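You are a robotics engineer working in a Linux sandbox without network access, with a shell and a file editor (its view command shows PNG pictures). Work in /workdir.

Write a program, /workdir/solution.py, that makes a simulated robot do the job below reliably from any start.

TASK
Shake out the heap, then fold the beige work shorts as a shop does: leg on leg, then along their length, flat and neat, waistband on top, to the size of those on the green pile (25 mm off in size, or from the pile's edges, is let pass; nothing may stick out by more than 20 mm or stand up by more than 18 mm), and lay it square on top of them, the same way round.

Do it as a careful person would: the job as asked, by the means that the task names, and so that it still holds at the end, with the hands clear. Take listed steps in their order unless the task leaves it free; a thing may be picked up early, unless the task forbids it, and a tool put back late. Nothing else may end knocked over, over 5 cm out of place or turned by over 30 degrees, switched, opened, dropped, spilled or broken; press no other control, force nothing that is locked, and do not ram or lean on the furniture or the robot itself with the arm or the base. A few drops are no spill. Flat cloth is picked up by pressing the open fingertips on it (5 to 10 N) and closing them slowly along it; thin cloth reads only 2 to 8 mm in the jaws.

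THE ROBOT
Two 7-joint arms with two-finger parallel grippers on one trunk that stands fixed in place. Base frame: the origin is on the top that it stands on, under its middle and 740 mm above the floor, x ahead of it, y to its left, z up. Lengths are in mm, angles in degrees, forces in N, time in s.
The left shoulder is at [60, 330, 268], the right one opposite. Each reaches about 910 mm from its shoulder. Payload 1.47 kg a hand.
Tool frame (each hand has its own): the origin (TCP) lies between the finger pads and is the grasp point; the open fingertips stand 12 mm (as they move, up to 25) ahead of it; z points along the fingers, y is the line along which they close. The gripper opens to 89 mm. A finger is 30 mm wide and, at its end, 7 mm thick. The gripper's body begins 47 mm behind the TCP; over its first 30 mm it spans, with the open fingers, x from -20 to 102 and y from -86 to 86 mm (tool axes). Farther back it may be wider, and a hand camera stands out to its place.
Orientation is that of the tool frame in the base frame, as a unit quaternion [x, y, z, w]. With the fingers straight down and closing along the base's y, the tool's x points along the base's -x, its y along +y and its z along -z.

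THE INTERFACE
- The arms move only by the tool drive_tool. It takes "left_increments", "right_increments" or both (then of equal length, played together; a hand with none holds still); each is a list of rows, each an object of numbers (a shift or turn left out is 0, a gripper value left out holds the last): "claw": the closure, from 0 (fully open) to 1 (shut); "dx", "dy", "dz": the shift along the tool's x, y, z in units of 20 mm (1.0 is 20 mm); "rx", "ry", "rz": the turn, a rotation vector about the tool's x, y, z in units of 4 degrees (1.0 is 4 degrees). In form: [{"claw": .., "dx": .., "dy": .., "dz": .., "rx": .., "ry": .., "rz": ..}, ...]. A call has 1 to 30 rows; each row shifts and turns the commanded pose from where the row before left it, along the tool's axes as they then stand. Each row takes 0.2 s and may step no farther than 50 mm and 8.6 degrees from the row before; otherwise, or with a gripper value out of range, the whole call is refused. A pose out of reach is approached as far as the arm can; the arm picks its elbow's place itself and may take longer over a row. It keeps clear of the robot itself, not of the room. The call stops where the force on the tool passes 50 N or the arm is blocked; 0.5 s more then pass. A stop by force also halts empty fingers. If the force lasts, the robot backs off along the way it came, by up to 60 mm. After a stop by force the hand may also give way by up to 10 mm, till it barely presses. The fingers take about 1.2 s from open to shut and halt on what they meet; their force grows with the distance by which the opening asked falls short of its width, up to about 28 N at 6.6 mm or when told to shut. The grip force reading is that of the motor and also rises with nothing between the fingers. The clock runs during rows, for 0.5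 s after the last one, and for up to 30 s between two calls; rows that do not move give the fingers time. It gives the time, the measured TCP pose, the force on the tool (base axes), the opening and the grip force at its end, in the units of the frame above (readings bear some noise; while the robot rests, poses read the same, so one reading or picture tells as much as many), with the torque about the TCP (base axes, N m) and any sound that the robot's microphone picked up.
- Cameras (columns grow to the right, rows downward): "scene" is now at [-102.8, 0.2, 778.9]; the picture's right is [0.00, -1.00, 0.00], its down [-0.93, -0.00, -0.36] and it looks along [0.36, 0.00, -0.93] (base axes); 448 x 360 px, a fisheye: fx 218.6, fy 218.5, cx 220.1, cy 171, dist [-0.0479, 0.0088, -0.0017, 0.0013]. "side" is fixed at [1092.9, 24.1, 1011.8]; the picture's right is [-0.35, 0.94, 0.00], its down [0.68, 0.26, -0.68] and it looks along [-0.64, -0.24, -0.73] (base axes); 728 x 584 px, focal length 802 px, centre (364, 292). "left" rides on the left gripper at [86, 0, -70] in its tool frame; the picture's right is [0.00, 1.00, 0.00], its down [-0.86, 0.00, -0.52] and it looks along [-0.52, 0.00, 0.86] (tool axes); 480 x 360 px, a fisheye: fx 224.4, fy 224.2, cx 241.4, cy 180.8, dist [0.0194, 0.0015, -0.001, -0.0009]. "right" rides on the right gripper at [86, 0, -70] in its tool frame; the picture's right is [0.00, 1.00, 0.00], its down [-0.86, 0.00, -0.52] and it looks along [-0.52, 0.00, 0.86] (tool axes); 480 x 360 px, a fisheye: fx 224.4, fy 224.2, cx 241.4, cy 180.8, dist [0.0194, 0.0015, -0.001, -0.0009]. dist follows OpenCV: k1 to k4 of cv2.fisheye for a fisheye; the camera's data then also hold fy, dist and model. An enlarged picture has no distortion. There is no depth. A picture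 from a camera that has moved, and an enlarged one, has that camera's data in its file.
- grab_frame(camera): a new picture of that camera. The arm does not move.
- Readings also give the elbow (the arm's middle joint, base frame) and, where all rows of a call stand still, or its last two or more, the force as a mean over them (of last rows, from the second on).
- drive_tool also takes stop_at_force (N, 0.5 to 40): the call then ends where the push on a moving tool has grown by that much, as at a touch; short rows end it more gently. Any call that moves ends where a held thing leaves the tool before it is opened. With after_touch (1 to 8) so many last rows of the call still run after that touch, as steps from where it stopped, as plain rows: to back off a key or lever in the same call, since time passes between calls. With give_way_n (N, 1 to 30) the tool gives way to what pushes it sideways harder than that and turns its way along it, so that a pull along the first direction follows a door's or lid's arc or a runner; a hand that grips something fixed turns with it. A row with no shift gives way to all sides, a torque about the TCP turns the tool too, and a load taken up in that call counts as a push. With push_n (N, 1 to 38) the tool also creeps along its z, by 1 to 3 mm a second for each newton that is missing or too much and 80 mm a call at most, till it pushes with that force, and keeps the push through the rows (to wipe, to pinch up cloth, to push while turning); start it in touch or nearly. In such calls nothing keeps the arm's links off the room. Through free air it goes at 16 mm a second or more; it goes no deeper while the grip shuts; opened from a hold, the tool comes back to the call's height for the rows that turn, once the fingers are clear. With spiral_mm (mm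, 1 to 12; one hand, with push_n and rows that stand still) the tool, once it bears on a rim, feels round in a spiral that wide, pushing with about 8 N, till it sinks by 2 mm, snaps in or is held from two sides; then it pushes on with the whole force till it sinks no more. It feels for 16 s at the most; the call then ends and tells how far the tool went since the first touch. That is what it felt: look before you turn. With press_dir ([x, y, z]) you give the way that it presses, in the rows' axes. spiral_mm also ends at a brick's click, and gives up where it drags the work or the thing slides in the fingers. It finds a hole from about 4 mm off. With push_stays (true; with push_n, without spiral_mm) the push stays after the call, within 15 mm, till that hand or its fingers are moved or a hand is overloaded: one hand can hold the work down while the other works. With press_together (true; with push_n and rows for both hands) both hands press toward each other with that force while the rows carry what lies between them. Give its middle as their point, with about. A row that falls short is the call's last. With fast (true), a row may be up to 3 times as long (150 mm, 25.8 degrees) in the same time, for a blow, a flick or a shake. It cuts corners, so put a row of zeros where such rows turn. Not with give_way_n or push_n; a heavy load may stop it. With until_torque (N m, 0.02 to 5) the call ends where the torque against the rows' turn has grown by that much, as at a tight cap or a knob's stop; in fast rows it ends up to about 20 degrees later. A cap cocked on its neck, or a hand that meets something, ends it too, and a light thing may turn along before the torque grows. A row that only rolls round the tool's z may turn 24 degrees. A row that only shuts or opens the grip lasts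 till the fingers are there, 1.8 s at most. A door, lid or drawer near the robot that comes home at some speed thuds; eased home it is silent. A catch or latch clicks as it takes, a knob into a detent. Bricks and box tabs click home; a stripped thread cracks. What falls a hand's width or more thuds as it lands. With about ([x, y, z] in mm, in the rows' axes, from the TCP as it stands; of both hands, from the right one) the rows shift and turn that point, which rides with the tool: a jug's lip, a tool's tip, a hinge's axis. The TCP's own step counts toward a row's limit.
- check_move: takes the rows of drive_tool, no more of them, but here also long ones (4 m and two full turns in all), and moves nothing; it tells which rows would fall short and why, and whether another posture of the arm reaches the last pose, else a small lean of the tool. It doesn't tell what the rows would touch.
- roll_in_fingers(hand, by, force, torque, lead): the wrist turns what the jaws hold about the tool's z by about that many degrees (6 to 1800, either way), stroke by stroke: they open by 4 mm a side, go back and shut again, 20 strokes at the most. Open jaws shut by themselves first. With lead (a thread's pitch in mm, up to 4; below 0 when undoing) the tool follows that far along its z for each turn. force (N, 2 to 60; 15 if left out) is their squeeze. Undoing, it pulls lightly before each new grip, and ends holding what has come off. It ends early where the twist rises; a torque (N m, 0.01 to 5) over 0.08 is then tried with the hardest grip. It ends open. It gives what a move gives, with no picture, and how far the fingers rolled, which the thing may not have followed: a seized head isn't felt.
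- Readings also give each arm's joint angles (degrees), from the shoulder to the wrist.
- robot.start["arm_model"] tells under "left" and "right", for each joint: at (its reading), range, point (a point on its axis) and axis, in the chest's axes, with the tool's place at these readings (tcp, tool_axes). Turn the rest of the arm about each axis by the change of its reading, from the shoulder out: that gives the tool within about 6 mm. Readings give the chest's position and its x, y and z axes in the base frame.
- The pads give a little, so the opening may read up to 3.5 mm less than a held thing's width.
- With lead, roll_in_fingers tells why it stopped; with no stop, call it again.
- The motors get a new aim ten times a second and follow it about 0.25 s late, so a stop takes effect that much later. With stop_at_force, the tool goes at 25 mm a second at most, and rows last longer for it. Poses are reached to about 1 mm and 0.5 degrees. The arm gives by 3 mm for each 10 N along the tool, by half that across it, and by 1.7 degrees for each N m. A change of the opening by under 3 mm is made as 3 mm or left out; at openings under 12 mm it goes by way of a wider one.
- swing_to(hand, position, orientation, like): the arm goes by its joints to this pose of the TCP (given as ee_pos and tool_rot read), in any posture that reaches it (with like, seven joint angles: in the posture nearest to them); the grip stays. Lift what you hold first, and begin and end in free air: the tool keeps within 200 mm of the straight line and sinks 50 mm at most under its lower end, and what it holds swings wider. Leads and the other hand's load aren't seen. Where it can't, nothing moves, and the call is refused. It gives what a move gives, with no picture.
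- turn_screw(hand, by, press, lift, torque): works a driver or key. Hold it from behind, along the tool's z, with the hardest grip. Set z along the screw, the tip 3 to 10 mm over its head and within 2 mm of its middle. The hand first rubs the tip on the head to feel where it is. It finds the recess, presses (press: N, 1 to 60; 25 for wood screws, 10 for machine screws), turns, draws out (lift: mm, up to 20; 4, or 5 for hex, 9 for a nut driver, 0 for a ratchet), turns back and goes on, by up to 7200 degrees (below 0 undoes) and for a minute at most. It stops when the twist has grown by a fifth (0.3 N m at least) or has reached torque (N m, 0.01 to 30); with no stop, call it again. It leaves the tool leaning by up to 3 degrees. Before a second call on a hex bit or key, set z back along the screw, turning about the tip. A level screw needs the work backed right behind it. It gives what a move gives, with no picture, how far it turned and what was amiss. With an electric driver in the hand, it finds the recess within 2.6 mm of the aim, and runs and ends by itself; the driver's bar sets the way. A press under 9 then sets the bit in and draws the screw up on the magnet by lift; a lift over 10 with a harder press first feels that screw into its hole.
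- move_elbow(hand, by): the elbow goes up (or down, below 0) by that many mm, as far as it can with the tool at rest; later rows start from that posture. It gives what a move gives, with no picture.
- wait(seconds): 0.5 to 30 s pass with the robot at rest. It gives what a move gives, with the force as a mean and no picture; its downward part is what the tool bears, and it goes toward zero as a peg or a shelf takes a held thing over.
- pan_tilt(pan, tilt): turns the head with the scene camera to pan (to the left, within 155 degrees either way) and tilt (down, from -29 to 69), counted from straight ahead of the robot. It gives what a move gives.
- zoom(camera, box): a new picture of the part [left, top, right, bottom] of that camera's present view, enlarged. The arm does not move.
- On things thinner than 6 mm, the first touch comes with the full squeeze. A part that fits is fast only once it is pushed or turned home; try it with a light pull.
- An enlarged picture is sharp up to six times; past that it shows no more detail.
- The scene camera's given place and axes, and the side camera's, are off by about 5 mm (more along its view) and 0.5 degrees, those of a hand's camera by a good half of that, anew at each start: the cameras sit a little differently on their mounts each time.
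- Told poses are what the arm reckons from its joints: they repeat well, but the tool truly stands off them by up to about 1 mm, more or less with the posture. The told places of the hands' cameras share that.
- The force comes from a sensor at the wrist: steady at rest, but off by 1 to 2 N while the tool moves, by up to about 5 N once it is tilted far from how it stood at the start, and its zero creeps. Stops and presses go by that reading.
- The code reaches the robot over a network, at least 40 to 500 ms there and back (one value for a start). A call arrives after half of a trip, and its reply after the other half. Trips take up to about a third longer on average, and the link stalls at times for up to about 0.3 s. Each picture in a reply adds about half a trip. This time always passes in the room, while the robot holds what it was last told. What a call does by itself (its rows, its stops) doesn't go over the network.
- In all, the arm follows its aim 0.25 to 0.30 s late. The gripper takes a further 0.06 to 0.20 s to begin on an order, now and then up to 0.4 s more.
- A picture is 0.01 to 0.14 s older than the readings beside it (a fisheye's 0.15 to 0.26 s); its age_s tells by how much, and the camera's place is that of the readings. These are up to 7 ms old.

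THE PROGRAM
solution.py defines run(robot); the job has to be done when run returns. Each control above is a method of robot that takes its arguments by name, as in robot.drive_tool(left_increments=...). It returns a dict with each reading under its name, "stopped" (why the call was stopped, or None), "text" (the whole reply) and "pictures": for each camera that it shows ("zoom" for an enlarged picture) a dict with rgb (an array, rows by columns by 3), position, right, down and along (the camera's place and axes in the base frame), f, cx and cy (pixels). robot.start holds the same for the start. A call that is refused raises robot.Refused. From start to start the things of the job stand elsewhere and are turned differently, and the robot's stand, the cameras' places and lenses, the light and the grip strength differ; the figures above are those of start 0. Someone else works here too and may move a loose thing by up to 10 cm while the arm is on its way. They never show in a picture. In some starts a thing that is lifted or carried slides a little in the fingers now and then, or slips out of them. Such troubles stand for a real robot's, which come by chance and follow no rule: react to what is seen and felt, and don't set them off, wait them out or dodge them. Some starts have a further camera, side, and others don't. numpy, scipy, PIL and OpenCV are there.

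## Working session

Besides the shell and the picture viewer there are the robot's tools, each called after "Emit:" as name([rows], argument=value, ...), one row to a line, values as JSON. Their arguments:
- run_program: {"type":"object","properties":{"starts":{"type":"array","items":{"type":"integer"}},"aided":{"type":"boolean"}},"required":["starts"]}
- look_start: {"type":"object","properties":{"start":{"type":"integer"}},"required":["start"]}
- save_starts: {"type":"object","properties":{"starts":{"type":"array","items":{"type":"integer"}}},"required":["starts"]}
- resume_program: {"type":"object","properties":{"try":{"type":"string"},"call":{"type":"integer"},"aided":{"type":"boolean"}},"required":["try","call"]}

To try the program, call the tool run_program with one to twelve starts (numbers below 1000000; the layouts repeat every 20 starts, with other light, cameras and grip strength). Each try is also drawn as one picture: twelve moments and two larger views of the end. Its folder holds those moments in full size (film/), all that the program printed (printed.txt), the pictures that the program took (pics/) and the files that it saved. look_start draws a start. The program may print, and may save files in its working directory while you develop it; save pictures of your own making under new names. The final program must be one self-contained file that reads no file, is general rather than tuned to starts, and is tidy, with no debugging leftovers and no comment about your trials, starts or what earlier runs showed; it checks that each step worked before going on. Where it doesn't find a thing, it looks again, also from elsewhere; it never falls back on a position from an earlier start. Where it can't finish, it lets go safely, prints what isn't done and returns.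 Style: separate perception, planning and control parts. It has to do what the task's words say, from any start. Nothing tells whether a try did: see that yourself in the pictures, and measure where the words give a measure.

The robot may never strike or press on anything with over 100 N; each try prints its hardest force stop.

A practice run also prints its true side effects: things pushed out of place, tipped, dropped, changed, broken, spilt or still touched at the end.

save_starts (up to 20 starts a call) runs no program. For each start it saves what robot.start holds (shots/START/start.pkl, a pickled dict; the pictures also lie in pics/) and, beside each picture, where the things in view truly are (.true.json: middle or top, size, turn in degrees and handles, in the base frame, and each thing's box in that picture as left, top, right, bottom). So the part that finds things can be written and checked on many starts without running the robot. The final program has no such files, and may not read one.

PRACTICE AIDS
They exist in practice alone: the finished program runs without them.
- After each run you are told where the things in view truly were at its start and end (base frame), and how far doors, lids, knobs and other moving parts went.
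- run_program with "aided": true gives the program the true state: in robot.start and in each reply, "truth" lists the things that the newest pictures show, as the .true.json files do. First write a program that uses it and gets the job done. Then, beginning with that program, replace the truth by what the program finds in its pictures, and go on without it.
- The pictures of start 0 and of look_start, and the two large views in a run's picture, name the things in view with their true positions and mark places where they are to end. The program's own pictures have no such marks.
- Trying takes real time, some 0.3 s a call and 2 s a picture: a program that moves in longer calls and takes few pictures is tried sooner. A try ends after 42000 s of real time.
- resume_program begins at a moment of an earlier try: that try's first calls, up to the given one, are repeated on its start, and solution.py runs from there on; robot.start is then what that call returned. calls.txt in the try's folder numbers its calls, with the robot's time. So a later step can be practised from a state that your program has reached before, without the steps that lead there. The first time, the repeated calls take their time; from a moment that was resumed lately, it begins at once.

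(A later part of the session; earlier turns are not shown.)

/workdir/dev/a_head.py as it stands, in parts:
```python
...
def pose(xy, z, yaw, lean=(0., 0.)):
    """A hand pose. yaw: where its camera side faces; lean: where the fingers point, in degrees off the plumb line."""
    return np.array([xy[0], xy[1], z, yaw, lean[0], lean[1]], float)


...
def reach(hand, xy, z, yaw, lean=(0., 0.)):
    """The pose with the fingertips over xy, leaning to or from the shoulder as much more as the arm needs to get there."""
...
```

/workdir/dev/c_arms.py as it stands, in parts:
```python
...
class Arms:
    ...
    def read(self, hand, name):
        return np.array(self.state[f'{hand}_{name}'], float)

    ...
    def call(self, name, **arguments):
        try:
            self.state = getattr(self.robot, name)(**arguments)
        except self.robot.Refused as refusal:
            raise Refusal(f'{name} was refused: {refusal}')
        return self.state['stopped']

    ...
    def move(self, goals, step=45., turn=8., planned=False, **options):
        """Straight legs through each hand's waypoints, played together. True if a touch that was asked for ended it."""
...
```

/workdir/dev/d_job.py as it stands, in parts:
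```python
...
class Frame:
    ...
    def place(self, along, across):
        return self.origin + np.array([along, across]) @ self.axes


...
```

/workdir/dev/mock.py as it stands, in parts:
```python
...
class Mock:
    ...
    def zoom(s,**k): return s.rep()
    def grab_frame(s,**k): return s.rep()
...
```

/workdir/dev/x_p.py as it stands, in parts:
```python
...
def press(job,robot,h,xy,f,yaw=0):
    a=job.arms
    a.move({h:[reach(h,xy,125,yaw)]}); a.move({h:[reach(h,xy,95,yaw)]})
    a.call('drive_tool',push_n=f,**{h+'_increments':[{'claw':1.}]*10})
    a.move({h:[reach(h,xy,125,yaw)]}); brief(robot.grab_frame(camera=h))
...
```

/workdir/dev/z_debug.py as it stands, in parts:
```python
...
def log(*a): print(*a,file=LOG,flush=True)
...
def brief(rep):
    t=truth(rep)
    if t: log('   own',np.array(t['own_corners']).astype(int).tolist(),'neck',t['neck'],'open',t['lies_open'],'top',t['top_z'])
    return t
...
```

```bash
cd /workdir; cat dev/d_job.py
```

```text
# ---------------------------------------------------------------- planning

PARK = {'left': pose((330, 470), 400, 0), 'right': pose((250, -335), 850, 0, (70, 0))}
LOOKOUT = pose((335, -100), 500, 0, (15, 0))
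SIDE = {'left': 1, 'right': -1}
TOUCH_Z, HOVER_Z = 40., 180.
Bite = namedtuple('Bite', 'opening inset sweep tilt')
NIP = Bite(32., 11., 0., 0.)
PILE_TOP = 32.
SHORT = 12.


class Scene:
    """The shorts on the table, as one look from above shows them."""

    def __init__(self, pictures, level=10):
        self.view = plan_view(pictures, level)
        self.colours = sort_colours(self.view)
        self.edge = far_edge(self.colours['table'])
        self.cloth = largest(self.colours['beige'], (GRID[..., 0] < self.edge - 10) & (GRID[..., 1] < 400))
        self.points = GRID[self.cloth]
        if len(self.points) < 10000:
            raise Setback('the shorts are not in sight')
        self.rim = outline(self.cloth)
        self.corners = corners(self.rim)


class Frame:
    """Axes on the table: along the shorts from the waist to the hems, and across them to the left."""

    def __init__(self, origin, angle):
        self.origin, self.angle = origin, angle
        self.axes = np.array([heading(angle), heading(angle + 90)])

    def local(self, xy):
        return (xy - self.origin) @ self.axes.T

    def place(self, along, across):
        return self.origin + np.array([along, across]) @ self.axes


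def square_to_right_edge(rim, most_x=np.inf):
    """The frame of folded shorts: at their near end, on their straight right edge."""
    rim = rim[rim[:, 0] < most_x]
    counts = []
    for angle in np.arange(-30, 30.1, .5):
        across = rim @ heading(angle + 90)
        counts.append((np.clip(1 - (across - np.percentile(across, 3)) / 6, 0, 1).sum(), angle))
    angle = max(counts)[1]
    local = Frame(np.zeros(2), angle).local(rim)
    right = np.percentile(local[:, 1], 8)
    near = np.percentile(local[(local[:, 1] > right + 25) & (local[:, 1] < right + 150), 0], 20)
    return Frame(Frame(np.zeros(2), angle).place(near, right), angle)


class Pile:
    def __init__(self, pictures):
        self.view = plan_view(pictures, PILE_TOP)
        green = largest(sort_colours(self.view)['green'])
        if green.sum() < 30000:
            raise Setback('the green pile is not in sight')
        self.points, self.rim = GRID[green], outline(green)
        self.frame = square_to_right_edge(self.rim)
        local = self.frame.local(self.rim)
        self.length, self.width = np.percentile(local[:, 0], 90), np.percentile(local[:, 1], 98)


def mirror_frame(scene, left, right):
    """The frame on the middle of the waist about which the outline is most alike, and how far its halves differ."""
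    rim = scene.rim[scene.rim[:, 0] < scene.edge - 15][::3]
    gap = ndi.distance_transform_edt(scene.cloth) + ndi.distance_transform_edt(~scene.cloth)
    options = []
    for turn in np.arange(-6, 6.1, .5):
        angle = bearing(left - right) - 90 + turn
        for shift in range(-12, 13, 2):
            frame = Frame((left + right) / 2 + shift * heading(angle + 90), angle)
            mirrored = frame.origin + (frame.local(rim) * [1, -1]) @ frame.axes
            misses = at(gap, mirrored[mirrored[:, 0] < scene.edge - 15])
            options.append((misses.mean(), np.percentile(misses, 95), frame))
    _, miss, frame = min(options, key=lambda option: option[0])
    return frame, miss


def edge_point(scene, frame, along, side):
    """Where the outline's left (1) or right (-1) edge is, so far from the waist, and the way into the cloth."""
    local = frame.local(scene.rim)
    ends = [side * (side * local[np.abs(local[:, 0] - s) < 2, 1]).max() for s in (along - 15, along, along + 15)]
    edge = unit(frame.place(along + 15, ends[2]) - frame.place(along - 15, ends[0]))
    return Spot(frame.place(along, ends[1]), -side * left_of(edge))


def tiles(picture, points, size=430):
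    """Boxes in the picture whose enlargements cover these places of the table."""
    low, high = points.min(0) - 25, points.max(0) + 25
    cuts = [np.linspace(a, b, 1 + int(np.ceil((b - a) / size))) for a, b in zip(low, high)]
    rows, columns = picture['rgb'].shape[:2]
    for xs in zip(cuts[0], cuts[0][1:]):
        for ys in zip(cuts[1], cuts[1][1:]):
            uv = project(picture, np.array([[x, y] for x in xs for y in ys]), 5)
            box = np.clip([uv.min(0) - 3, uv.max(0) + 3], 0, [columns, rows])
            if (box[1] - box[0]).min() > 20:
                yield box.ravel().round().astype(int).tolist()


def natural_yaw(hand, xy):
    return bearing(np.asarray(xy) - BASE[hand])


class Grip:
    """A hand's pinch of a spot on the outline, with the jaws closing along the way into the cloth."""

    def __init__(self, hand, spot, bite=NIP, facing=None):
        self.hand, self.spot, self.bite = hand, spot, bite
        self.xy, self.lean = spot.tip + bite.inset * spot.inward, bite.tilt * spot.inward
        natural = natural_yaw(hand, self.xy)
        self.yaw = near_angle(near_angle(bearing(spot.inward) + 90, natural if facing is None else facing, 180), natural)

    def above(self, z):
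        return reach(self.hand, self.xy - (z - 28) * np.radians(self.lean), z, self.yaw, self.lean)

    def turned(self, direction, to, xy):
        """The hand's yaw that turns this direction of the pinched cloth to that bearing, with the hand at xy."""
        return near_angle(self.yaw + to - bearing(direction), natural_yaw(self.hand, xy))


def trail_path(grip, edge, pile, twist):
    """Hanging from one hand, and from there drawn out along the table."""
    hand = grip.hand
    far, left = min(edge - 90, 520), pile.frame.origin[1]
    first, last = {'left': ((far, -270), (290, min(left - 60, 210))), 'right': ((far, left - 100), (380, -345))}[hand]
    first, last = np.array(first), np.array(last)
    yaw = grip.turned(grip.spot.inward, bearing(last - first) + twist, (420, -80))
    return [reach(hand, (420, -80), 720, yaw, (25, -25 * SIDE[hand])), reach(hand, first, 700, yaw),
            *[reach(hand, first + share * (last - first), z, yaw) for share, z in ((.3, 500), (.65, 260), (1, 45))]]


def turning_path(grip, frame, gap):
    """Over the frame's middle line, as a page is turned; the cloth below the hand begins `gap` off that line."""
    along, across = frame.local(grip.xy)
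    turn = near_angle(-2 * (bearing(grip.spot.inward) - frame.angle - 90), 0)
    width = -across - gap
    stations = [(-1, 0), (-.55, .58), (0, .9), (0, .88), (.55, .52), (.85, .2), (1, 0)]
    path = []
    for i, (out, up) in enumerate(stations[1:], 1):
        side = -gap if i < 3 else gap - SHORT
        path.append(reach(grip.hand, frame.place(along, side + out * width), 40 + up * (width - 15), grip.yaw + turn * i / 6))
    return path


def waist_pose(grip, x, z, middle, span):
    xy = (x, middle + SIDE[grip.hand] * span / 2)
    return reach(grip.hand, xy, z, grip.turned(grip.spot.band, -110 * SIDE[grip.hand], (400, xy[1])))


# ---------------------------------------------------------------- the job

class Job:
    def __init__(self, robot):
        self.robot, self.arms = robot, Arms(robot)
        self.grips, self.pile, self.edge = {}, None, None

    def park(self, hand):
        if hand not in self.arms.holding and np.linalg.norm(self.arms.pose(hand) - PARK[hand]) > 10:
            self.arms.rise([hand], 100)
            self.arms.begin(hand, [PARK[hand]])

    def enlarge(self, hand, box):
        return self.robot.zoom(camera=hand, box=box)['pictures']['zoom']

    def look(self, hand, where, kind):
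        self.arms.rise([hand])
        self.arms.begin(hand, [where])
        self.arms.jaws({hand: 80})
        self.seen = self.robot.grab_frame(camera=hand)
        wide = self.seen['pictures'][hand]
        return kind([wide] + [self.enlarge(hand, box) for box in tiles(wide, kind([wide]).points)]), wide

    def survey(self):
        hand = 'left' if 'right' in self.arms.holding else 'right'
        self.park(other(hand))
        scene, wide = self.look(hand, LOOKOUT, Scene)
        self.edge = self.edge or scene.edge
        held = [self.arms.pose(hand)[:2] for hand in self.arms.holding]
        scene.corners = [corner for corner in scene.corners if corner.tip[0] < self.edge - 5
                         and all(np.linalg.norm(corner.tip - xy) > 150 for xy in held)]
        for corner in scene.corners:
            corner.picture = self.enlarge(hand, box_round(wide, corner.tip + 30 * corner.inward, 65))
            corner.examine(corner.picture)
        return scene

    def find_pile(self, near):
        self.pile, _ = self.look('left', pose(near - [110, 0], 480, 0, (15, 0)), Pile)

    def confirm(self, grip):
        """Looks at the spot from straight above, and moves the grip to where the spot is now."""
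        wide = self.robot.grab_frame(camera=grip.hand)['pictures'][grip.hand]
        scene = Scene([wide, self.enlarge(grip.hand, box_round(wide, grip.spot.tip, 70))])
        places = scene.rim
        if isinstance(grip.spot, Corner):
            places = np.array([[0, 0]] + [c.tip for c in scene.corners if c.inward @ grip.spot.inward > .7])
        shift = min(places - grip.spot.tip, key=np.linalg.norm)
        log('confirm', grip.hand, grip.spot.tip, shift)
        if np.linalg.norm(shift) > 25:
            raise Setback('the shorts are not where they were')
        grip.xy = grip.xy + shift

    def take(self, grips, later=None):
        ways = {grip.hand: [grip.above(HOVER_Z), grip.above(TOUCH_Z), *(later or {}).get(grip.hand, [])] for grip in grips}
        if len(grips) == 2:
            self.arms.begin_both(ways)
        else:
            self.arms.begin(grips[0].hand, ways[grips[0].hand])
        self.arms.jaws({grip.hand: 70 for grip in grips})
        for grip in grips:
            self.confirm(grip)
        self.arms.jaws({grip.hand: grip.bite.opening for grip in grips})
        self.arms.pinch(grips)
        self.grips.update({grip.hand: grip for grip in grips})

    def let_go(self, hands=HANDS, z=220):
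        self.arms.release(hands)
        self.arms.rise(hands, z)
        self.arms.stretched = set()

    def best_grip(self, hands, spot):
        options = []
        for hand in hands:
            rest = None if other(hand) in self.arms.holding else self.arms.chains[other(hand)].best_posture([PARK[other(hand)]])[0]
            for flipped in (False, True):
                grip = Grip(hand, spot, NIP, natural_yaw(hand, spot.tip) + 180 * flipped)
                ways = [grip.above(HOVER_Z), grip.above(TOUCH_Z)]
                room = self.arms.foresee(hand, ways, rest)[1]
                options.append((min(room, 40) - 3 * np.linalg.norm(ways[-1][4:]) - 5 * flipped, grip))
        return max(options, key=lambda option: option[0])

    def trail(self, grip, twist):
        hand, ways = grip.hand, trail_path(grip, self.edge, self.pile, twist)
        self.park(other(hand))
        raised = reach(hand, (self.arms.pose(hand)[:2] + ways[0][:2]) / 2, 400, self.arms.pose(hand)[3])
        self.arms.move({hand: [raised]})
        log('trail', hand, twist, ways[0])
        self.arms.begin(hand, [raised, *ways])
        self.arms.move({hand: ways[:1]})
        self.arms.move({hand: [ways[0] - [0, 0, 70, 0, 0, 0], ways[0]] * 2}, step=100, fast=True)
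        self.arms.move({hand: ways[1:2]})
        self.arms.call('wait', seconds=.5)
        brief(self.robot.grab_frame(camera='scene'))
        self.arms.move({hand: ways[2:]})

    def spread(self):
        """With a waist corner in each hand: stretches the waistband, shakes, and draws the shorts onto the table."""
        middle = min(-15, self.pile.frame.origin[1] - 305)
        waist_x = max(self.edge - 475, 60 + np.sqrt(210 ** 2 - (158 + middle) ** 2))

        def both(points, span):
            return {hand: [waist_pose(self.grips[hand], x, z, middle, span) for x, z in points] for hand in HANDS}

        span = min(280, np.linalg.norm(self.arms.pose('left')[:2] - self.arms.pose('right')[:2]))
        self.arms.move({hand: [reach(hand, self.arms.pose(hand)[:2], 200, self.arms.pose(hand)[3])] for hand in HANDS})
        self.arms.move(both([(420, 560)], span))
        self.arms.move({'left': both([(420, 560)], 500)['left']}, step=10, stop_at_force=3)
        span = self.arms.pose('left')[1] - self.arms.pose('right')[1] - 6
        log('span', span)
        self.arms.move(both([(420, 560)], span))
        self.arms.move(both([(490, 500), (410, 570)] * 2 + [(420, 560)], span), step=120, fast=True)
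        path = both([(self.edge + 60, 520), (self.edge + 50, 90), (400, 60), (waist_x, 42)], span)
        for hand in HANDS:
            self.arms.begin(hand, [self.arms.pose(hand), *path[hand]])
        brief(self.robot.zoom(camera='scene', box=[90, 10, 390, 310]))
        self.arms.move(path, step=35)
        self.let_go()

    def fold_legs(self, scene, frame, corner):
        along = min(420, frame.local(np.array([scene.edge - 30, frame.origin[1] - 270]))[0])
        grips = [Grip('left', corner), Grip('right', edge_point(scene, frame, along, -1))]
        path = {grip.hand: turning_path(grip, frame, {'left': 0, 'right': 25}[grip.hand]) for grip in grips}
        self.arms.stretched = {'right'}
        self.take(grips[::-1], path)
        self.arms.move(path, step=30, planned=True)
        self.let_go(z=100)

    def stretch(self, direction, force):
        """Moves the left hand away from the right one till the cloth between them is taut."""
        self.arms.move({'left': [self.arms.pose('left') + np.r_[200 * direction, 0, 0, 0, 0]]}, step=10, stop_at_force=force)
        return np.linalg.norm(self.arms.tip('left') - self.arms.tip('right'))

    def fold_onto_pile(self, flat, scene, frame, along=215., low=72., depth=34.):
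        """Lifts the halved shorts by both ends of the second fold and draws the two hanging parts onto the pile."""
        pile = self.pile
        edges = {hand: edge_point(scene, frame, along, SIDE[hand]) for hand in HANDS}
        lower_leg = edge_point(flat, frame, along, 1)
        opening = np.clip((lower_leg.tip - edges['left'].tip) @ lower_leg.inward, 0, 25) + depth + 7
        log('edges', lower_leg.tip, edges['left'].tip, opening)
        grips = [Grip('right', edges['right'], Bite(32., 10., 10., 5.)),
                 Grip('left', edges['left'], Bite(opening, opening / 2 - 7, opening / 2 - 2, 10.))]
        log('half', frame.origin, frame.angle, [g.spot.tip for g in grips])
        leans = {'left': -25 * pile.frame.axes[1], 'right': 6 * pile.frame.axes[1]}

        def laying(span):
            right = 120 - span / 2
            points = [(20, 350), (20, 280), (40, 235), (along - 35, 100), (along, low)]
            return {hand: [reach(hand, pile.frame.place(s, across), z, pile.frame.angle, leans[hand]) for s, z in points]
                    for hand, across in (('left', right + span), ('right', right))}

        lift = {}
        for grip in grips:
            across = frame.local(grip.xy)[1] - grip.bite.sweep * SIDE[grip.hand]
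            lift[grip.hand] = [reach(grip.hand, frame.place(along + 10, across), z, frame.angle, leans[grip.hand] * share)
                               for z, share in ((100, .5), (350, 1))]
        self.arms.stretched = {'right'}
        self.take(grips, {hand: lift[hand] + laying(200)[hand] for hand in HANDS})
        self.arms.move(lift, step=30, planned=True)
        lay = laying(self.stretch(frame.axes[1], 2.5) - 4)
        brief(self.robot.zoom(camera='scene', box=[130, 130, 280, 280]))
        self.arms.move({hand: lay[hand][:1] for hand in HANDS}, step=30, planned=True)
        self.arms.move({hand: lay[hand][1:] for hand in HANDS}, step=25, planned=True)
        brief(self.robot.zoom(camera='scene', box=[80, 130, 230, 280]))
        self.let_go()
```

```bash
cd /workdir; for f in z_debug.py x_exp.py x_f1.py x_f2.py x_p.py mk.sh lg.sh sh.py v.py; do echo "#### $f"; cat dev/$f; done
```

```text
#### z_debug.py


import time, pickle
T0=time.time(); LOG=open('log.txt','w'); np.set_printoptions(precision=1,suppress=True,linewidth=200)
def log(*a): print(*a,file=LOG,flush=True)
_call=Arms.call
def call(self,name,**k):
    st=_call(self,name,**k)
    log('t=%.1f r=%.0f %s'%(self.state['clock'],time.time()-T0,name[:5]),*['%s%s F%s w%.1f g%.0f m%.0f'%(h[0].upper(),np.round(self.pose(h)).astype(int).tolist(),self.read(h,'contact_force'),self.read(h,'width'),self.read(h,'grasp_force'),self.chains[h].room(self.read(h,'joint angles'))) for h in HANDS],(st or '')[:100],'|',*[self.read(h,'joint angles').round().astype(int).tolist() for h in HANDS],'gap %.0f'%gap(*[self.chains[h].body(self.read(h,'joint angles')) for h in HANDS]))
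    return st
Arms.call=call
def truth(rep,name='beige'):
    t=[t for t in rep.get('truth',[]) or [] if name in t['name']]
    return t[0] if t else None
def brief(rep):
    t=truth(rep)
    if t: log('   own',np.array(t['own_corners']).astype(int).tolist(),'neck',t['neck'],'open',t['lies_open'],'top',t['top_z'])
    return t
NS=[0]
def keep(view,info=None):
    NS[0]+=1; cv2.imwrite('view%02d.png'%NS[0],np.clip(view,0,255).astype(np.uint8)[::-1,::-1,::-1]); pickle.dump(info,open('view%02d.pkl'%NS[0],'wb'))
#### x_exp.py

def snap(job,tag):
    sc=job.survey(); t=brief(job.seen); keep(sc.view,dict(t=t,V=tag,edge=job.edge,green=truth(job.seen,'green'),corners=[dict(c.__dict__) for c in sc.corners]))
    own=np.array(t['own_corners'])
    for c in sc.corners: d=np.linalg.norm(own[:,:2]-c.tip,axis=1); c.d=d[2:].min(); c.lab='hhAB'[d.argmin()] if d.min()<26 else '-'
    log('VIEW',NS[0],tag,['%s%s w%.0f a%.0f'%(c.lab,c.tip.round(),c.waist,c.angle) for c in sc.corners if c.waist>6 or c.lab in 'AB']); return sc
def finish(job,robot):
    a=job.arms; p=job.pile; job.park('right')
    a.begin('left',[pose(p.points.mean(0)-[110,0],480,0,(15,0))]); a.jaws({'left':80}); rep=robot.grab_frame(camera='left'); w=rep['pictures']['left']
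    keep(plan_view([w]+[robot.zoom(camera='left',box=b)['pictures']['zoom'] for b in tiles(w,p.points)],45),dict(t=brief(rep),V='end')); log(truth(rep))
def run(robot):
    job=Job(robot); a=job.arms; robot.pan_tilt(pan=0,tilt=40)
    V=int(truth(robot.start)['centre'][0])%12; log('V',V)
    sc=snap(job,'heap'); job.find_pile(GRID[largest(sc.colours['green'])].mean(0)); p=job.pile
    keep(p.view,dict(t=None,green=truth(job.seen,'green'))); log('pile',p.frame.origin,p.frame.angle,p.length,p.width,truth(job.seen,'green'))
    twists=[[180,0,150,30,210,-30],[0,180,-30,210,30,150]][V%2]*2; flat=None; bad=[]; n=0
    for k in range(7):
        try:
            if k: sc=snap(job,'k%d'%k)
            cs=[c for c in sc.corners if c.tip[1]>-410 and all(np.linalg.norm(c.tip-b)>20 for b in bad)]
            cs.sort(key=lambda c:c.d+(50 if k==0 and c.lab!='B' else 0))
            if a.holding:
                h=list(a.holding)[0]; far=[c for c in cs if c.d<24]
                if far:
                    bad.append(far[0].tip); r,g=job.best_grip([other(h)],far[0]); log('second',r,g.xy,g.yaw); job.take([g]); job.spread(); bad=[]; continue
                n+=1; job.trail(job.grips[h],twists[n]); continue
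            pairs=[(c,d) for c in cs for d in cs if max(c.d,d.d)<28 and c.tip[1]>d.tip[1] and 200<np.linalg.norm(c.tip-d.tip)<400]
            if pairs:
                l,r=pairs[0]; fr,miss=mirror_frame(sc,l.tip,r.tip); w=np.linalg.norm(l.tip-r.tip); log('pair',l.tip,r.tip,w,fr.origin,fr.angle,miss)
                if w>335 and miss<25 and abs(fr.angle)<15 and fr.origin[0]<290: flat=(fr,r); break
                bad.append(l.tip); job.take([Grip('right',r),Grip('left',l)]); job.spread(); bad=[]; continue
            bad.append(cs[0].tip); r,g=job.best_grip(HANDS,cs[0]); log('first',g.hand,r,g.xy,g.yaw,bearing(g.spot.inward),bearing(g.spot.band)); job.park(other(g.hand)); job.take([g]); job.trail(g,twists[n]); bad=[]
        except Setback as e:
            log('SETBACK',e); job.let_go()
    if flat:
        try:
            log('F1',V//2%2); job.fold_legs(sc,*flat,sweep=10*(V//2%2)); sc=snap(job,'F1')
            log('F2',V%2); job.fold_onto_pile(sc,sweep=10*(V%2))
        except Setback as e:
            log('SETBACK',e); job.let_go()
        finish(job,robot)
#### x_f1.py

def setup(robot):
    if 'arm_model' not in robot.start:
        S=pickle.load(open('/workdir/shots/3/start.pkl','rb')); robot.start['arm_model']=S['arm_model']; log('borrowed model')
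    return Job(robot)
def finish(job,robot):
    a=job.arms; p=job.pile; job.park('left'); job.park('right')
    a.begin('left',[pose(p.points.mean(0)-[110,0],480,0,(15,0))]); a.jaws({'left':80}); rep=robot.grab_frame(camera='left'); w=rep['pictures']['left']
    keep(plan_view([w]+[robot.zoom(camera='left',box=b)['pictures']['zoom'] for b in tiles(w,p.points)],45),dict(t=brief(rep),V='end',pile=p.rim)); log(truth(rep))
    a.begin('right',[pose(p.frame.place(130,-200),70,90,(0,45))]); a.jaws({'right':80}); w=robot.grab_frame(camera='right')['pictures']['right']
    robot.zoom(camera='right',box=box_round(w,p.frame.place(135,250),300))
def run(robot):
    job=setup(robot); a=job.arms
    job.park('left'); sc,wide=job.look('right',LOOKOUT,Scene); job.edge=sc.edge; keep(sc.view,dict(t=brief(job.seen),V='flat'))
    job.find_pile(GRID[largest(sc.colours['green'])].mean(0)); p=job.pile; log('pile',p.frame.origin,p.frame.angle); job.park('left')
    cs=sorted([c for c in sc.corners if c.tip[0]<300],key=lambda c:c.tip[1]); r,l=cs[0],cs[-1]; fr,miss=mirror_frame(sc,l.tip,r.tip); log('pair',l.tip,r.tip,fr.origin,fr.angle,miss)
    try:
        log('F1'); job.fold_legs(sc,fr,r); flat=sc; job.park('left')
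        sc,wide=job.look('right',pose((300,150),480,0,(15,0)),lambda p:Scene(p,18)); keep(sc.view,dict(t=brief(job.seen),V='half'))
        log('F2'); job.fold_onto_pile(flat,sc,fr)
    except Setback as e:
        log('SETBACK',e); return
    finish(job,robot)
#### x_f2.py

def setup(robot):
    if 'arm_model' not in robot.start:
        S=pickle.load(open('/workdir/shots/3/start.pkl','rb')); robot.start['arm_model']=S['arm_model']; log('borrowed model')
    return Job(robot)
def finish(job,robot):
    a=job.arms; p=job.pile; job.park('left'); job.park('right')
    a.begin('left',[pose(p.points.mean(0)-[110,0],480,0,(15,0))]); a.jaws({'left':80}); rep=robot.grab_frame(camera='left'); w=rep['pictures']['left']
    keep(plan_view([w]+[robot.zoom(camera='left',box=b)['pictures']['zoom'] for b in tiles(w,p.points)],45),dict(t=brief(rep),V='end',pile=p.rim)); log(truth(rep))
    a.begin('right',[pose(p.frame.place(130,-200),70,90,(0,45))]); a.jaws({'right':80}); w=robot.grab_frame(camera='right')['pictures']['right']
    robot.zoom(camera='right',box=box_round(w,p.frame.place(135,250),300))
def run(robot):
    job=setup(robot); a=job.arms
    flat=pickle.load(open('/workdir/tmp/flat10.pkl','rb')); fr=Frame(np.array([200.2,-10.6]),-.15)
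    class F: rim=flat
    job.find_pile(np.array([470.,450])); p=job.pile; log('pile',p.frame.origin,p.frame.angle); job.park('left')
    try:
        sc,wide=job.look('right',pose((300,150),480,0,(15,0)),lambda p:Scene(p,18)); job.edge=sc.edge; keep(sc.view,dict(t=brief(job.seen),V='half'))
        log('F2'); job.fold_onto_pile(F,sc,fr)
    except Setback as e:
        log('SETBACK',e); return
    finish(job,robot)
#### x_p.py
def setup(robot):
    if 'arm_model' not in robot.start:
        S=pickle.load(open('/workdir/shots/3/start.pkl','rb')); robot.start['arm_model']=S['arm_model']; log('borrowed model')
    return Job(robot)
def side(job,robot,F):
    a=job.arms
    a.begin('right',[pose(F.place(200,-130),105,10,(15,80))]); a.jaws({'right':85}); rep=robot.grab_frame(camera='right'); brief(rep); w=rep['pictures']['right']
    uv=np.vstack([project(w,np.array([F.place(s,c) for s in (-20,290) for c in (0,290)]),z) for z in (0,90)])
    robot.zoom(camera='right',box=np.r_[np.maximum(uv.min(0),0),np.minimum(uv.max(0),[480,360])].astype(int).tolist())
def press(job,robot,h,xy,f,yaw=0):
    a=job.arms
    a.move({h:[reach(h,xy,125,yaw)]}); a.move({h:[reach(h,xy,95,yaw)]})
    a.call('drive_tool',push_n=f,**{h+'_increments':[{'claw':1.}]*10})
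    a.move({h:[reach(h,xy,125,yaw)]}); brief(robot.grab_frame(camera=h))
def run(robot):
    job=setup(robot); a=job.arms; F=Frame(np.array([333.5,313.5]),1.)
    job.park('left'); side(job,robot,F); job.park('right')
    a.begin('left',[reach('left',F.place(230,30),160,0)]); a.jaws({'left':0})
    for s,c in ((240,20),(240,80),(240,140),(235,200),(230,245)): log('press',s,c); press(job,robot,'left',F.place(s,c),25)
    job.park('left'); side(job,robot,F)
#### mk.sh
#!/bin/bash
cd /workdir/dev; cat a_head.py b_see.py c_arms.py d_job.py z_debug.py ${1:-x_exp.py} > ../solution.py; python3 -m pyflakes ../solution.py 2>/dev/null | head; python3 -c "import ast;ast.parse(open('../solution.py').read())"
#### lg.sh
#!/bin/bash
R=${1:-$(ls -d /workdir/runs/0* | tail -1)}; cut -c1-135 $R/log.txt | grep -v -E "swing|pair_room" | sed -n '/^F[12]/,$p' | grep -v -E "g0 m-?[0-9]+ R.* g0 m"
#### sh.py
import cv2,numpy as np,glob,sys,pickle
def row(R):
    z=sorted(glob.glob(R+'/pics/*zoom.png')); v=sorted(glob.glob(R+'/view*.png'))[-1]; im=cv2.imread(v); info=pickle.load(open(v[:-3]+'pkl','rb'))
    px=lambda xy:(int(round(1259-(xy[1]+500))),int(round(759-(xy[0]-40))))
    if 'pile' in info:
        for p in info['pile'][::4]: cv2.circle(im,px(p),1,(0,0,255),-1)
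        c=px(info['pile'].mean(0))
    else: c=(400,330)
    ims=[cv2.resize(cv2.imread(f),(400,400)) for f in z[-4:-2]]+[im[c[1]-200:c[1]+200,c[0]-200:c[0]+200],cv2.resize(cv2.imread(z[-1]),(400,400))]
    ims=[cv2.resize(cv2.imread(sorted(glob.glob(R+'/view*.png'))[-2])[100:640,420:820],(296,400))]+ims
    return np.hstack(ims)
cv2.imwrite('/workdir/tmp/m.png',np.vstack([row(R) for R in sys.argv[1:]]))
#### v.py
import sys,pickle,glob; sys.path.insert(0,'/workdir/dev')
src=''.join(open('/workdir/dev/'+f).read() for f in ('a_head.py','b_see.py','c_arms.py','d_job.py')); exec(src)
def load(f):
    view=cv2.imread(f)[::-1,::-1,::-1].astype(np.float32); return view,pickle.load(open(f[:-4]+'.pkl','rb'))
def px(xy): return (int(round(1259-(xy[1]+500))),int(round(759-(xy[0]-40))))
def sheet(ims,cols,out='/workdir/tmp/m.png'):
    H=max(i.shape[0] for i in ims);W=max(i.shape[1] for i in ims); M=np.zeros(((len(ims)+cols-1)//cols*H,cols*W,3),np.uint8)
    for k,i in enumerate(ims): M[k//cols*H:k//cols*H+i.shape[0],k%cols*W:k%cols*W+i.shape[1]]=i
    cv2.imwrite(out,M)
def scene_of(view):
    global plan_view
    plan_view=lambda *a: view
    return Scene([])
def show(f,box=(120,720,-480,330),scale=.55,extra=None):
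    view,info=load(f); im=np.ascontiguousarray(view[::-1,::-1,::-1]).astype(np.uint8); lab=f.split('/')[-2][4:].replace('start','s')+' '+f[-6:-4]
    try:
        sc=scene_of(view)
        for p in sc.rim[::3]: im[px(p)[::-1]]=(0,0,255)
        if extra: lab+=extra(sc,im,info)
        else:
            for c in sc.corners: cv2.line(im,px(c.tip),px(c.tip-20*c.inward),(255,255,255),2)
        cv2.line(im,px((sc.edge,700)),px((sc.edge,-480)),(255,255,0),1)
    except Setback as e: lab+=str(e)
    if info and info.get('t'):
        for j,p in enumerate(info['t']['own_corners']): cv2.circle(im,px(p),7,(0,255,0) if j>1 else (255,0,255),2)
        lab+=' %s o%.2f'%(info.get('V',''),info['t']['lies_open'])
    a,b=px((box[1],box[3])),px((box[0],box[2])); im=cv2.resize(im[a[1]:b[1],a[0]:b[0]],None,fx=scale,fy=scale,interpolation=cv2.INTER_AREA)
    cv2.putText(im,lab,(4,14),0,.45,(0,255,255),1); return im
if __name__=='__main__':
    cols=int(sys.argv[1]); sheet([show(f,scale=float(sys.argv[2])) for f in sys.argv[3:]],cols)
```

```bash
cd /workdir; ls runs/028_start10 runs/028_start10/film runs/029_start10; cat runs/028_start10/printed.txt | tail -30; tail -5 runs/028_start10/log.txt | cut -c1-1500; ls shots shots/10; cat shots/10/pics/*scene.true.json 2>/dev/null | head -80
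```

```text
runs/028_start10:
calls.txt
film
film.png
log.txt
pics
printed.txt
solution.py
view01.pkl
view01.png
view02.pkl
view02.png

runs/028_start10/film:
00_164s.png
01_174s.png
02_186s.png
03_205s.png
04_217s.png
05_230s.png
06_230s.png
07_242s.png
08_257s.png
09_274s.png
10_290s.png
11_303s.png

runs/029_start10:
calls.txt
film
film.png
log.txt
pics
printed.txt
solution.py
t=293.8 r=582 drive L[369, 453, 480, 0, 15, 0] F[0.3 0.2 0.1] w80.0 g0 m148 R[251, -335, 850, 0, 70, 0] F[ 1.3 -1.1  0.3] w39.8 g0 m49  | [-26, -33, -1, 109, 6, 90, -26] [-8, -41, -1, 68, 8, 83, -5] gap 414
   own [[403, 590, 34], [361, 589, 30], [324, 496, 41], [332, 464, 50]] neck [353.0, 321.0, 37.0] open 0.3 top 76.0
{'name': 'beige work shorts', 'centre': [470.0, 443.0, 43.0], 'corners': [[591.0, 323.0, 44.0], [574.0, 586.0, 47.0], [361.0, 589.0, 30.0], [346.0, 318.0, 43.0]], 'top_z': 76.0, 'own_corners': [[403.0, 590.0, 34.0], [361.0, 589.0, 30.0], [324.0, 496.0, 41.0], [332.0, 464.0, 50.0]], 'lies_open': 0.3, 'neck': [353.0, 321.0, 37.0]}
t=300.0 r=588 swing L[369, 453, 480, 0, 15, 0] F[0.3 0.2 0. ] w80.0 g0 m148 R[469, 116, 70, 90, 0, 45] F[1.  0.2 0.4] w39.8 g0 m67  | [-26, -33, -1, 109, 6, 90, -26] [-89, -49, 118, 114, 107, 66, -118] gap 245
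t=301.8 r=590 drive L[369, 453, 480, 0, 15, 0] F[0.5 0.3 0.1] w80.0 g0 m148 R[469, 116, 71, 90, 0, 45] F[1.  0.1 0.2] w79.6 g0 m67  | [-26, -33, -1, 109, 6, 90, -26] [-89, -49, 118, 114, 107, 66, -118] gap 245
shots:
0
1
10
11
12
13
14
15
16
17
18
19
2
3
4
5
6
7
8
9

shots/10:
pics
start.pkl
{"time_s": 0.0, "things": [{"name": "beige work shorts", "centre": [449.0, -259.0, 30.0], "corners": [[568.0, -177.0, 10.0], [401.0, -135.0, 10.0], [311.0, -250.0, 10.0], [468.0, -385.0, 1.0]], "top_z": 111.0, "own_corners": [[498.0, -248.0, 1.0], [453.0, -146.0, 1.0], [337.0, -169.0, 4.0], [366.0, -310.0, 3.0]], "lies_open": 0.19, "neck": [398.0, -192.0, 1.0], "box": [171, 87, 224, 143]}]}
```

View /workdir/start0/pics/000_side.png

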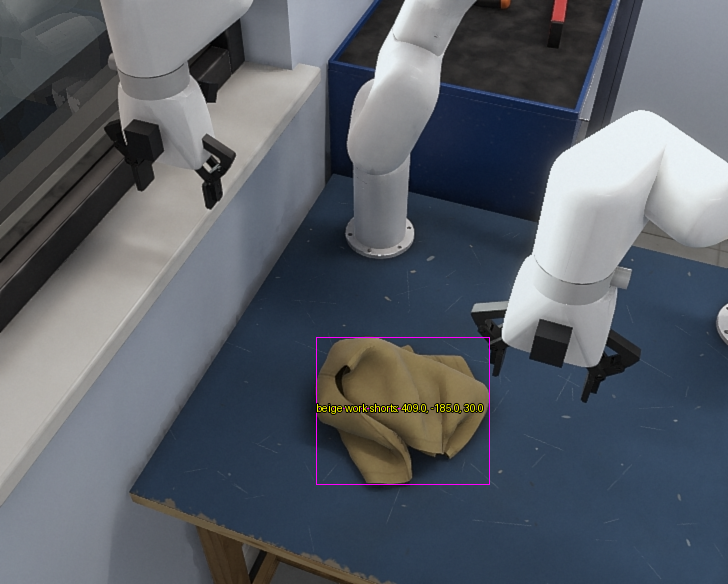

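View /workdir/runs/028_start10/film.png

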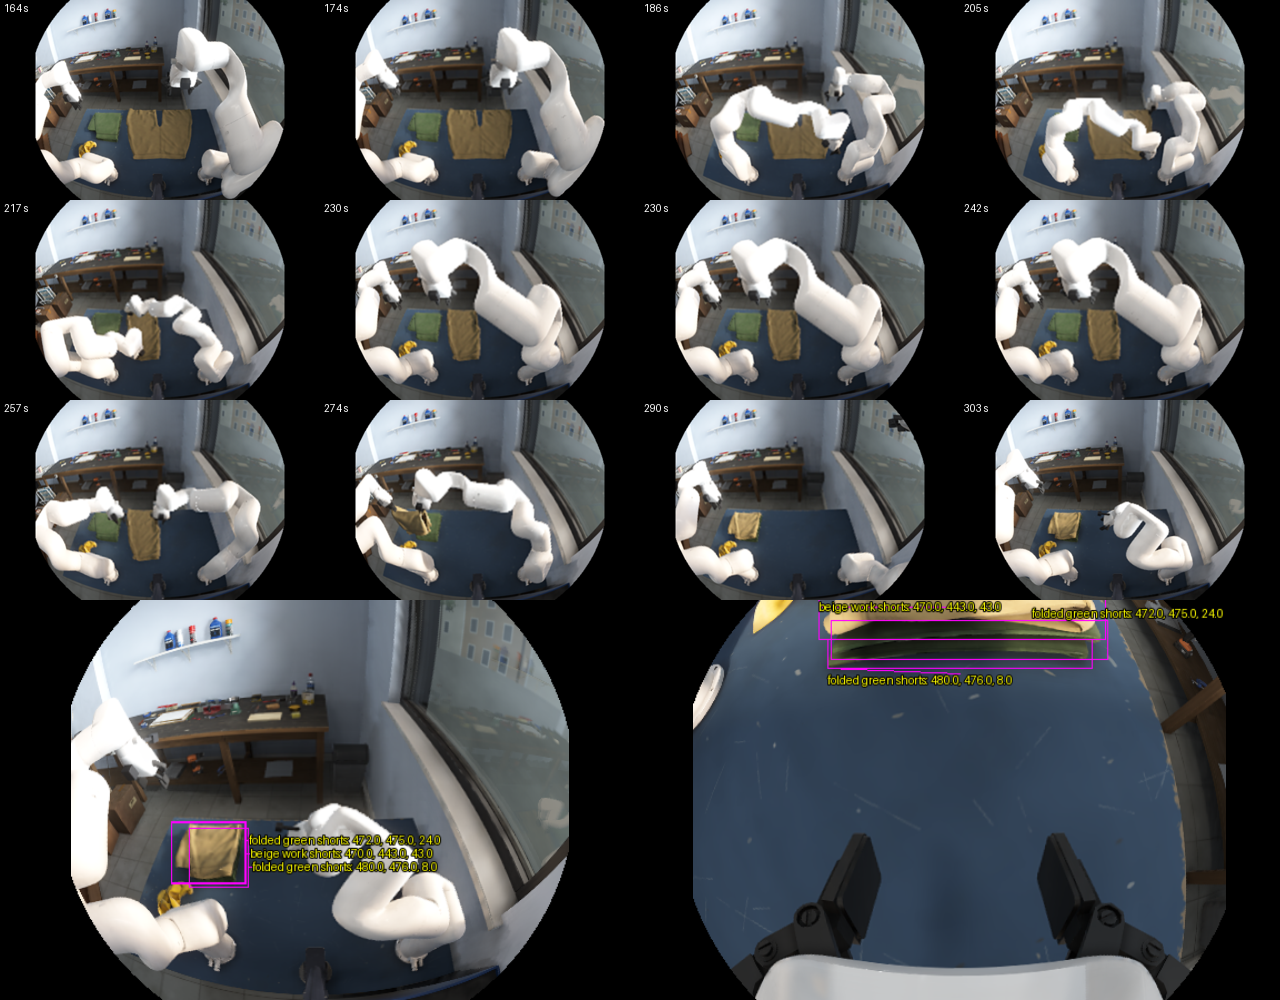

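```bash
cd /workdir; python3 dev/sh.py runs/028_start10; ls runs/028_start10/pics | tail -20; cat runs/028_start10/calls.txt | tail -50 | cut -c1-150
```

```text
170_right.json
170_right.png
171_zoom.json
171_zoom.png
172_left.json
172_left.png
173_zoom.json
173_zoom.png
181_zoom.json
181_zoom.png
185_zoom.json
185_zoom.png
194_left.json
194_left.png
195_zoom.json
195_zoom.png
198_right.json
198_right.png
199_zoom.json
199_zoom.png
115 205.4 s drive_tool
116 206.5 s drive_tool
117 208.3 s drive_tool
118 209.8 s drive_tool
119 216.8 s drive_tool
120 218.6 s drive_tool
121 220.5 s drive_tool
122 224.2 s swing_to
123 226.6 s drive_tool
124 230.2 s swing_to
125 231.7 s swing_to
126 233.5 s drive_tool
127 233.9 s grab_frame
128 235.0 s zoom
129 237.0 s swing_to
130 239.1 s swing_to
131 240.9 s drive_tool
132 241.4 s grab_frame
133 242.4 s zoom
134 243.0 s zoom
135 247.6 s swing_to
136 249.7 s swing_to
137 251.3 s drive_tool
138 251.8 s grab_frame
139 252.4 s zoom
140 253.4 s grab_frame
141 254.0 s zoom
142 256.6 s drive_tool
143 258.4 s drive_tool
144 262.4 s drive_tool
145 264.2 s drive_tool
146 267.6 s drive_tool
147 269.4 s drive_tool
148 269.8 s zoom
149 273.6 s drive_tool
150 277.8 s drive_tool
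151 278.2 s zoom
152 280.2 s drive_tool
153 282.2 s drive_tool
154 284.2 s drive_tool
155 286.5 s swing_to
156 290.2 s swing_to
157 291.8 s swing_to
158 293.8 s drive_tool
159 294.2 s grab_frame
160 294.9 s zoom
161 300.0 s swing_to
162 301.8 s drive_tool
163 302.2 s grab_frame
164 302.9 s zoom
```

```bash
cd /workdir; cut -c1-220 runs/029_start10/log.txt | tail -20; cat runs/029_start10/printed.txt | tail; ls runs/029_start10/pics
```

```text
t=294.9 r=373 swing L[330, 470, 400, 0, 0, 0] F[0.1 0.1 0. ] w80.0 g0 m150 R[250, -335, 851, 0, 70, 0] F[ 1.3 -1.3  0.4] w39.8 g0 m49  | [-26, -32, -1, 118, 0, 94, -27] [-8, -41, -1, 68, 8, 84, -5] gap 415
t=298.8 r=376 swing L[330, 470, 400, 0, 0, 0] F[0.1 0.2 0. ] w80.0 g0 m150 R[536, 187, 105, 10, 15, 80] F[ 1.8 -0.1  1.3] w39.8 g0 m70  | [-26, -32, 0, 117, 0, 94, -27] [-106, -54, 136, 106, 145, 77, -66] gap 282
t=300.7 r=378 drive L[330, 470, 400, 0, 0, 0] F[ 0.3  0.2 -0.3] w80.0 g0 m150 R[536, 187, 106, 10, 15, 80] F[ 1.7 -0.4  1.2] w84.6 g0 m70  | [-26, -32, 0, 117, 0, 94, -27] [-106, -54, 136, 106, 145, 77, -66] gap 281
   own [[409, 590, 34], [374, 596, 39], [325, 493, 33], [339, 466, 51]] neck [349.0, 315.0, 38.0] open 0.3 top 75.0
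t=306.1 r=385 swing L[330, 470, 400, 0, 0, 0] F[ 0.2  0.1 -0.1] w80.0 g0 m150 R[250, -336, 850, 0, 70, 0] F[ 1.2 -1.   0.3] w84.6 g0 m48  | [-26, -32, 0, 117, 0, 94, -27] [-8, -41, -2, 68, 9, 84, -5] gap 415
t=308.2 r=386 swing L[563, 347, 160, 0, 0, 0] F[ 0.5 -0.2  0.4] w80.0 g0 m245 R[250, -335, 850, 0, 70, 0] F[ 1.3 -1.1  0.4] w84.6 g0 m48  | [-6, 11, 4, 116, -1, 54, -1] [-8, -41, -2, 68, 9, 84, -5] gap 437
t=310.3 r=388 drive L[563, 347, 160, 0, 0, 0] F[0.4 0.3 0.1] w0.0 g21 m245 R[250, -335, 850, 0, 70, 0] F[ 1.3 -1.   0.3] w84.6 g0 m48  | [-6, 10, 4, 116, -1, 54, -1] [-8, -41, -2, 68, 9, 84, -5] gap 437
press 240 20
t=311.5 r=390 drive L[574, 337, 126, 0, 0, 0] F[ 0.3 -0.2  0.4] w0.0 g21 m254 R[250, -335, 850, 0, 70, 0] F[ 1.2 -1.3  0.5] w84.6 g0 m48  | [-2, 15, 1, 116, 0, 49, -1] [-8, -41, -2, 68, 9, 84, -5] gap 437
t=312.7 r=394 drive L[573, 338, 94, 0, 0, 0] F[0.1 0.1 0.2] w0.0 g21 m261 R[250, -335, 850, 0, 70, 0] F[ 1.3 -1.2  0.3] w84.6 g0 m48  | [-2, 18, 1, 117, -1, 44, -1] [-8, -41, -2, 68, 9, 84, -5] gap 437
t=315.7 r=439 drive L[576, 339, 62, 0, 0, 0] F[-5.3  0.2 24.1] w0.0 g21 m273 R[250, -335, 850, 0, 70, 0] F[ 1.3 -1.1  0.4] w84.6 g0 m48  | [-2, 22, 1, 118, -1, 40, -1] [-8, -41, -2, 68, 9, 84, -5] gap 437
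t=317.3 r=460 drive L[570, 338, 110, 0, 0, 0] F[0.3 0.1 0. ] w0.0 g21 m257 R[250, -335, 850, 0, 70, 0] F[ 1.2 -1.2  0.3] w84.6 g0 m48  | [-2, 16, 1, 117, 0, 47, -1] [-8, -41, -2, 68, 9, 84, -5] gap 437
  File "solution.py", line 868, in run
    for s,c in ((240,20),(240,80),(240,140),(235,200),(230,245)): log('press',s,c); press(job,robot,'left',F.place(s,c),25)
                                                                                    ~~~~~^^^^^^^^^^^^^^^^^^^^^^^^^^^^^^^^^^
  File "solution.py", line 863, in press
    a.move({h:[reach(h,xy,125,yaw)]}); brief(robot.grab_frame(camera=h))
    ~~~~~~^^^^^^^^^^^^^^^^^^^^^^^^^^^
  File "solution.py", line 420, in move
    raise Setback(f'the {hand} arm fell short')
<run_path>.Setback: the left arm fell short
196_zoom.json
196_zoom.png
201_right.json
201_right.png
202_zoom.json
202_zoom.png
```

```bash
cd /workdir; python3 - <<'E'
s=open('dev/x_p.py').read()
s=s.replace("""    a.move({h:[reach(h,xy,125,yaw)]}); brief(robot.grab_frame(camera=h))""","""    a.call('wait',seconds=1)
    a.move({h:[a.pose(h)+[0,0,1,0,0,0]]}) if 0 else None
    try: a.move({h:[reach(h,xy,135,yaw)]})
    except Setback: a.move({h:[reach(h,xy,125,yaw)]})
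    brief(robot.grab_frame(camera=h))""")
s=s.replace("""for s,c in ((240,20),(240,80),(240,140),(235,200),(230,245)): log('press',s,c); press(job,robot,'left',F.place(s,c),25)""","""for s,c in ((245,15),(248,55),(248,95),(246,135),(243,175),(238,215),(232,250)): log('press',s,c); press(job,robot,'left',F.place(s,c),25,90)""").replace("F.place(230,30),160,0)","F.place(230,30),160,90)")
open('dev/x_p.py','w').write(s)
E
dev/mk.sh x_p.py
```

```text
(no output)
```

Emit:
resume_program(try="028_start10", call=160, aided=true)

```text
start 10: the program ran to its end; ended at 393 s after 60 calls; force stops 0; side effects: none; picture: runs/030_start10/film.png
truly, at the start (base frame, mm): beige work shorts middle [449.0, -259.0, 30.0], its own corners (two of the hem, then the upper outer ends) [[498.0, -248.0, 1.0], [453.0, -146.0, 1.0], [337.0, -169.0, 4.0], [366.0, -310.0, 3.0]], the middle of its top edge [398.0, -192.0, 1.0], 19% lying open
truly, at the end (base frame, mm): beige work shorts middle [473.0, 435.0, 43.0], its own corners (two of the hem, then the upper outer ends) [[413.0, 592.0, 34.0], [377.0, 597.0, 40.0], [327.0, 493.0, 34.0], [345.0, 466.0, 53.0]], the middle of its top edge [351.0, 315.0, 39.0], 30% lying open; folded green shorts middle [474.0, 475.0, 24.0], turned 93.0 degrees; folded green shorts middle [480.0, 476.0, 8.0], turned 90.0 degrees; duster middle [216.0, 554.0, 19.0], its own corners [[298.0, 500.0, 4.0], [230.0, 561.0, 1.0], [246.0, 602.0, 25.0], [134.0, 445.0, 2.0]], 28% lying open
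```

```bash
cd /workdir; grep -E "own|press" runs/030_start10/log.txt | cut -c1-200; grep -E "F\[ ?-?[0-9.]+ +-?[0-9.]+ +2[0-9]" runs/030_start10/log.txt | cut -c1-100; ls runs/030_start10/pics | grep zoom.png; python3 - <<'E'
import cv2,glob,numpy as np
z=sorted(glob.glob('/workdir/runs/030_start10/pics/*zoom.png'))
ims=[cv2.imread(f) for f in z[-2:]]
print([i.shape for i in ims])
H=max(i.shape[0] for i in ims);W=max(i.shape[1] for i in ims)
cv2.imwrite('/workdir/tmp/m.png',np.vstack([cv2.resize(i,(1000,int(1000*i.shape[0]/i.shape[1]))) for i in ims]))
E
```

```text
   own [[409, 590, 34], [374, 596, 39], [325, 493, 33], [339, 466, 51]] neck [349.0, 315.0, 38.0] open 0.3 top 75.0
press 245 15
   own [[409, 590, 34], [374, 595, 39], [325, 493, 33], [340, 464, 52]] neck [350.0, 314.0, 38.0] open 0.3 top 75.0
press 248 55
   own [[409, 590, 34], [374, 595, 39], [325, 492, 33], [341, 464, 52]] neck [350.0, 314.0, 38.0] open 0.3 top 75.0
press 248 95
   own [[410, 589, 34], [374, 595, 39], [326, 492, 33], [343, 464, 52]] neck [350.0, 314.0, 39.0] open 0.3 top 74.0
press 246 135
   own [[410, 589, 34], [374, 595, 39], [326, 492, 34], [344, 464, 53]] neck [351.0, 314.0, 39.0] open 0.3 top 74.0
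press 243 175
   own [[410, 590, 34], [375, 595, 39], [327, 492, 34], [345, 464, 53]] neck [351.0, 314.0, 39.0] open 0.3 top 71.0
press 238 215
   own [[412, 591, 34], [377, 596, 40], [327, 492, 34], [345, 465, 53]] neck [351.0, 314.0, 39.0] open 0.3 top 68.0
press 232 250
   own [[413, 592, 34], [377, 597, 40], [327, 493, 34], [345, 466, 53]] neck [351.0, 315.0, 39.0] open 0.3 top 68.0
   own [[413, 592, 34], [377, 597, 40], [327, 493, 34], [345, 466, 53]] neck [351.0, 315.0, 39.0] open 0.3 top 68.0
t=317.4 r=69 drive L[581, 332, 58, 90, 0, 0] F[-8.1 -0.6 25.6] w0.0 g21 m274 R[250, -336, 850, 0, 70
t=319.3 r=106 wait L[581, 332, 59, 90, 0, 0] F[-7.6 -0.7 25.5] w0.0 g21 m274 R[250, -336, 850, 0, 70
t=326.8 r=169 drive L[584, 372, 59, 90, 0, 0] F[-6.6 -0.7 25.6] w0.0 g21 m286 R[250, -336, 850, 0, 7
t=328.7 r=204 wait L[585, 373, 59, 90, 0, 0] F[-6.3 -0.5 25.3] w0.0 g21 m286 R[250, -336, 850, 0, 70
t=337.3 r=279 drive L[584, 413, 59, 90, 1, 0] F[-6.3 -0.6 24.8] w0.0 g21 m298 R[250, -336, 850, 0, 7
t=339.2 r=324 wait L[584, 413, 59, 90, 1, 0] F[-5.9 -0.5 24.4] w0.0 g21 m298 R[250, -336, 850, 0, 70
t=347.8 r=392 drive L[580, 453, 61, 90, 0, 0] F[-8.1 -1.7 26.1] w0.0 g21 m311 R[250, -336, 850, 0, 7
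t=349.8 r=419 wait L[581, 453, 61, 90, 0, 0] F[-7.9 -1.7 26. ] w0.0 g21 m311 R[250, -336, 850, 0, 70
t=358.4 r=473 drive L[577, 493, 62, 90, 1, 0] F[-6.8 -2.  25.4] w0.0 g21 m308 R[250, -336, 850, 0, 7
t=360.3 r=511 wait L[577, 493, 62, 90, 1, 0] F[-6.8 -1.8 25.2] w0.0 g21 m308 R[250, -336, 850, 0, 70
t=368.8 r=592 drive L[570, 536, 63, 90, 0, 0] F[-6.9 -2.3 24.5] w0.0 g22 m304 R[250, -336, 850, 0, 7
t=370.8 r=626 wait L[571, 536, 63, 90, 0, 0] F[-6.6 -2.2 24.4] w0.0 g21 m304 R[250, -336, 850, 0, 70
t=379.7 r=685 drive L[563, 570, 61, 90, 0, 0] F[-7.8 -2.3 25.3] w0.0 g21 m299 R[250, -336, 850, 0, 7
t=381.6 r=717 wait L[563, 570, 61, 90, 0, 0] F[-7.4 -2.7 25.1] w0.0 g21 m299 R[250, -336, 850, 0, 70
197_zoom.png
202_zoom.png
262_zoom.png
[(480, 480, 3), (480, 480, 3)]
```

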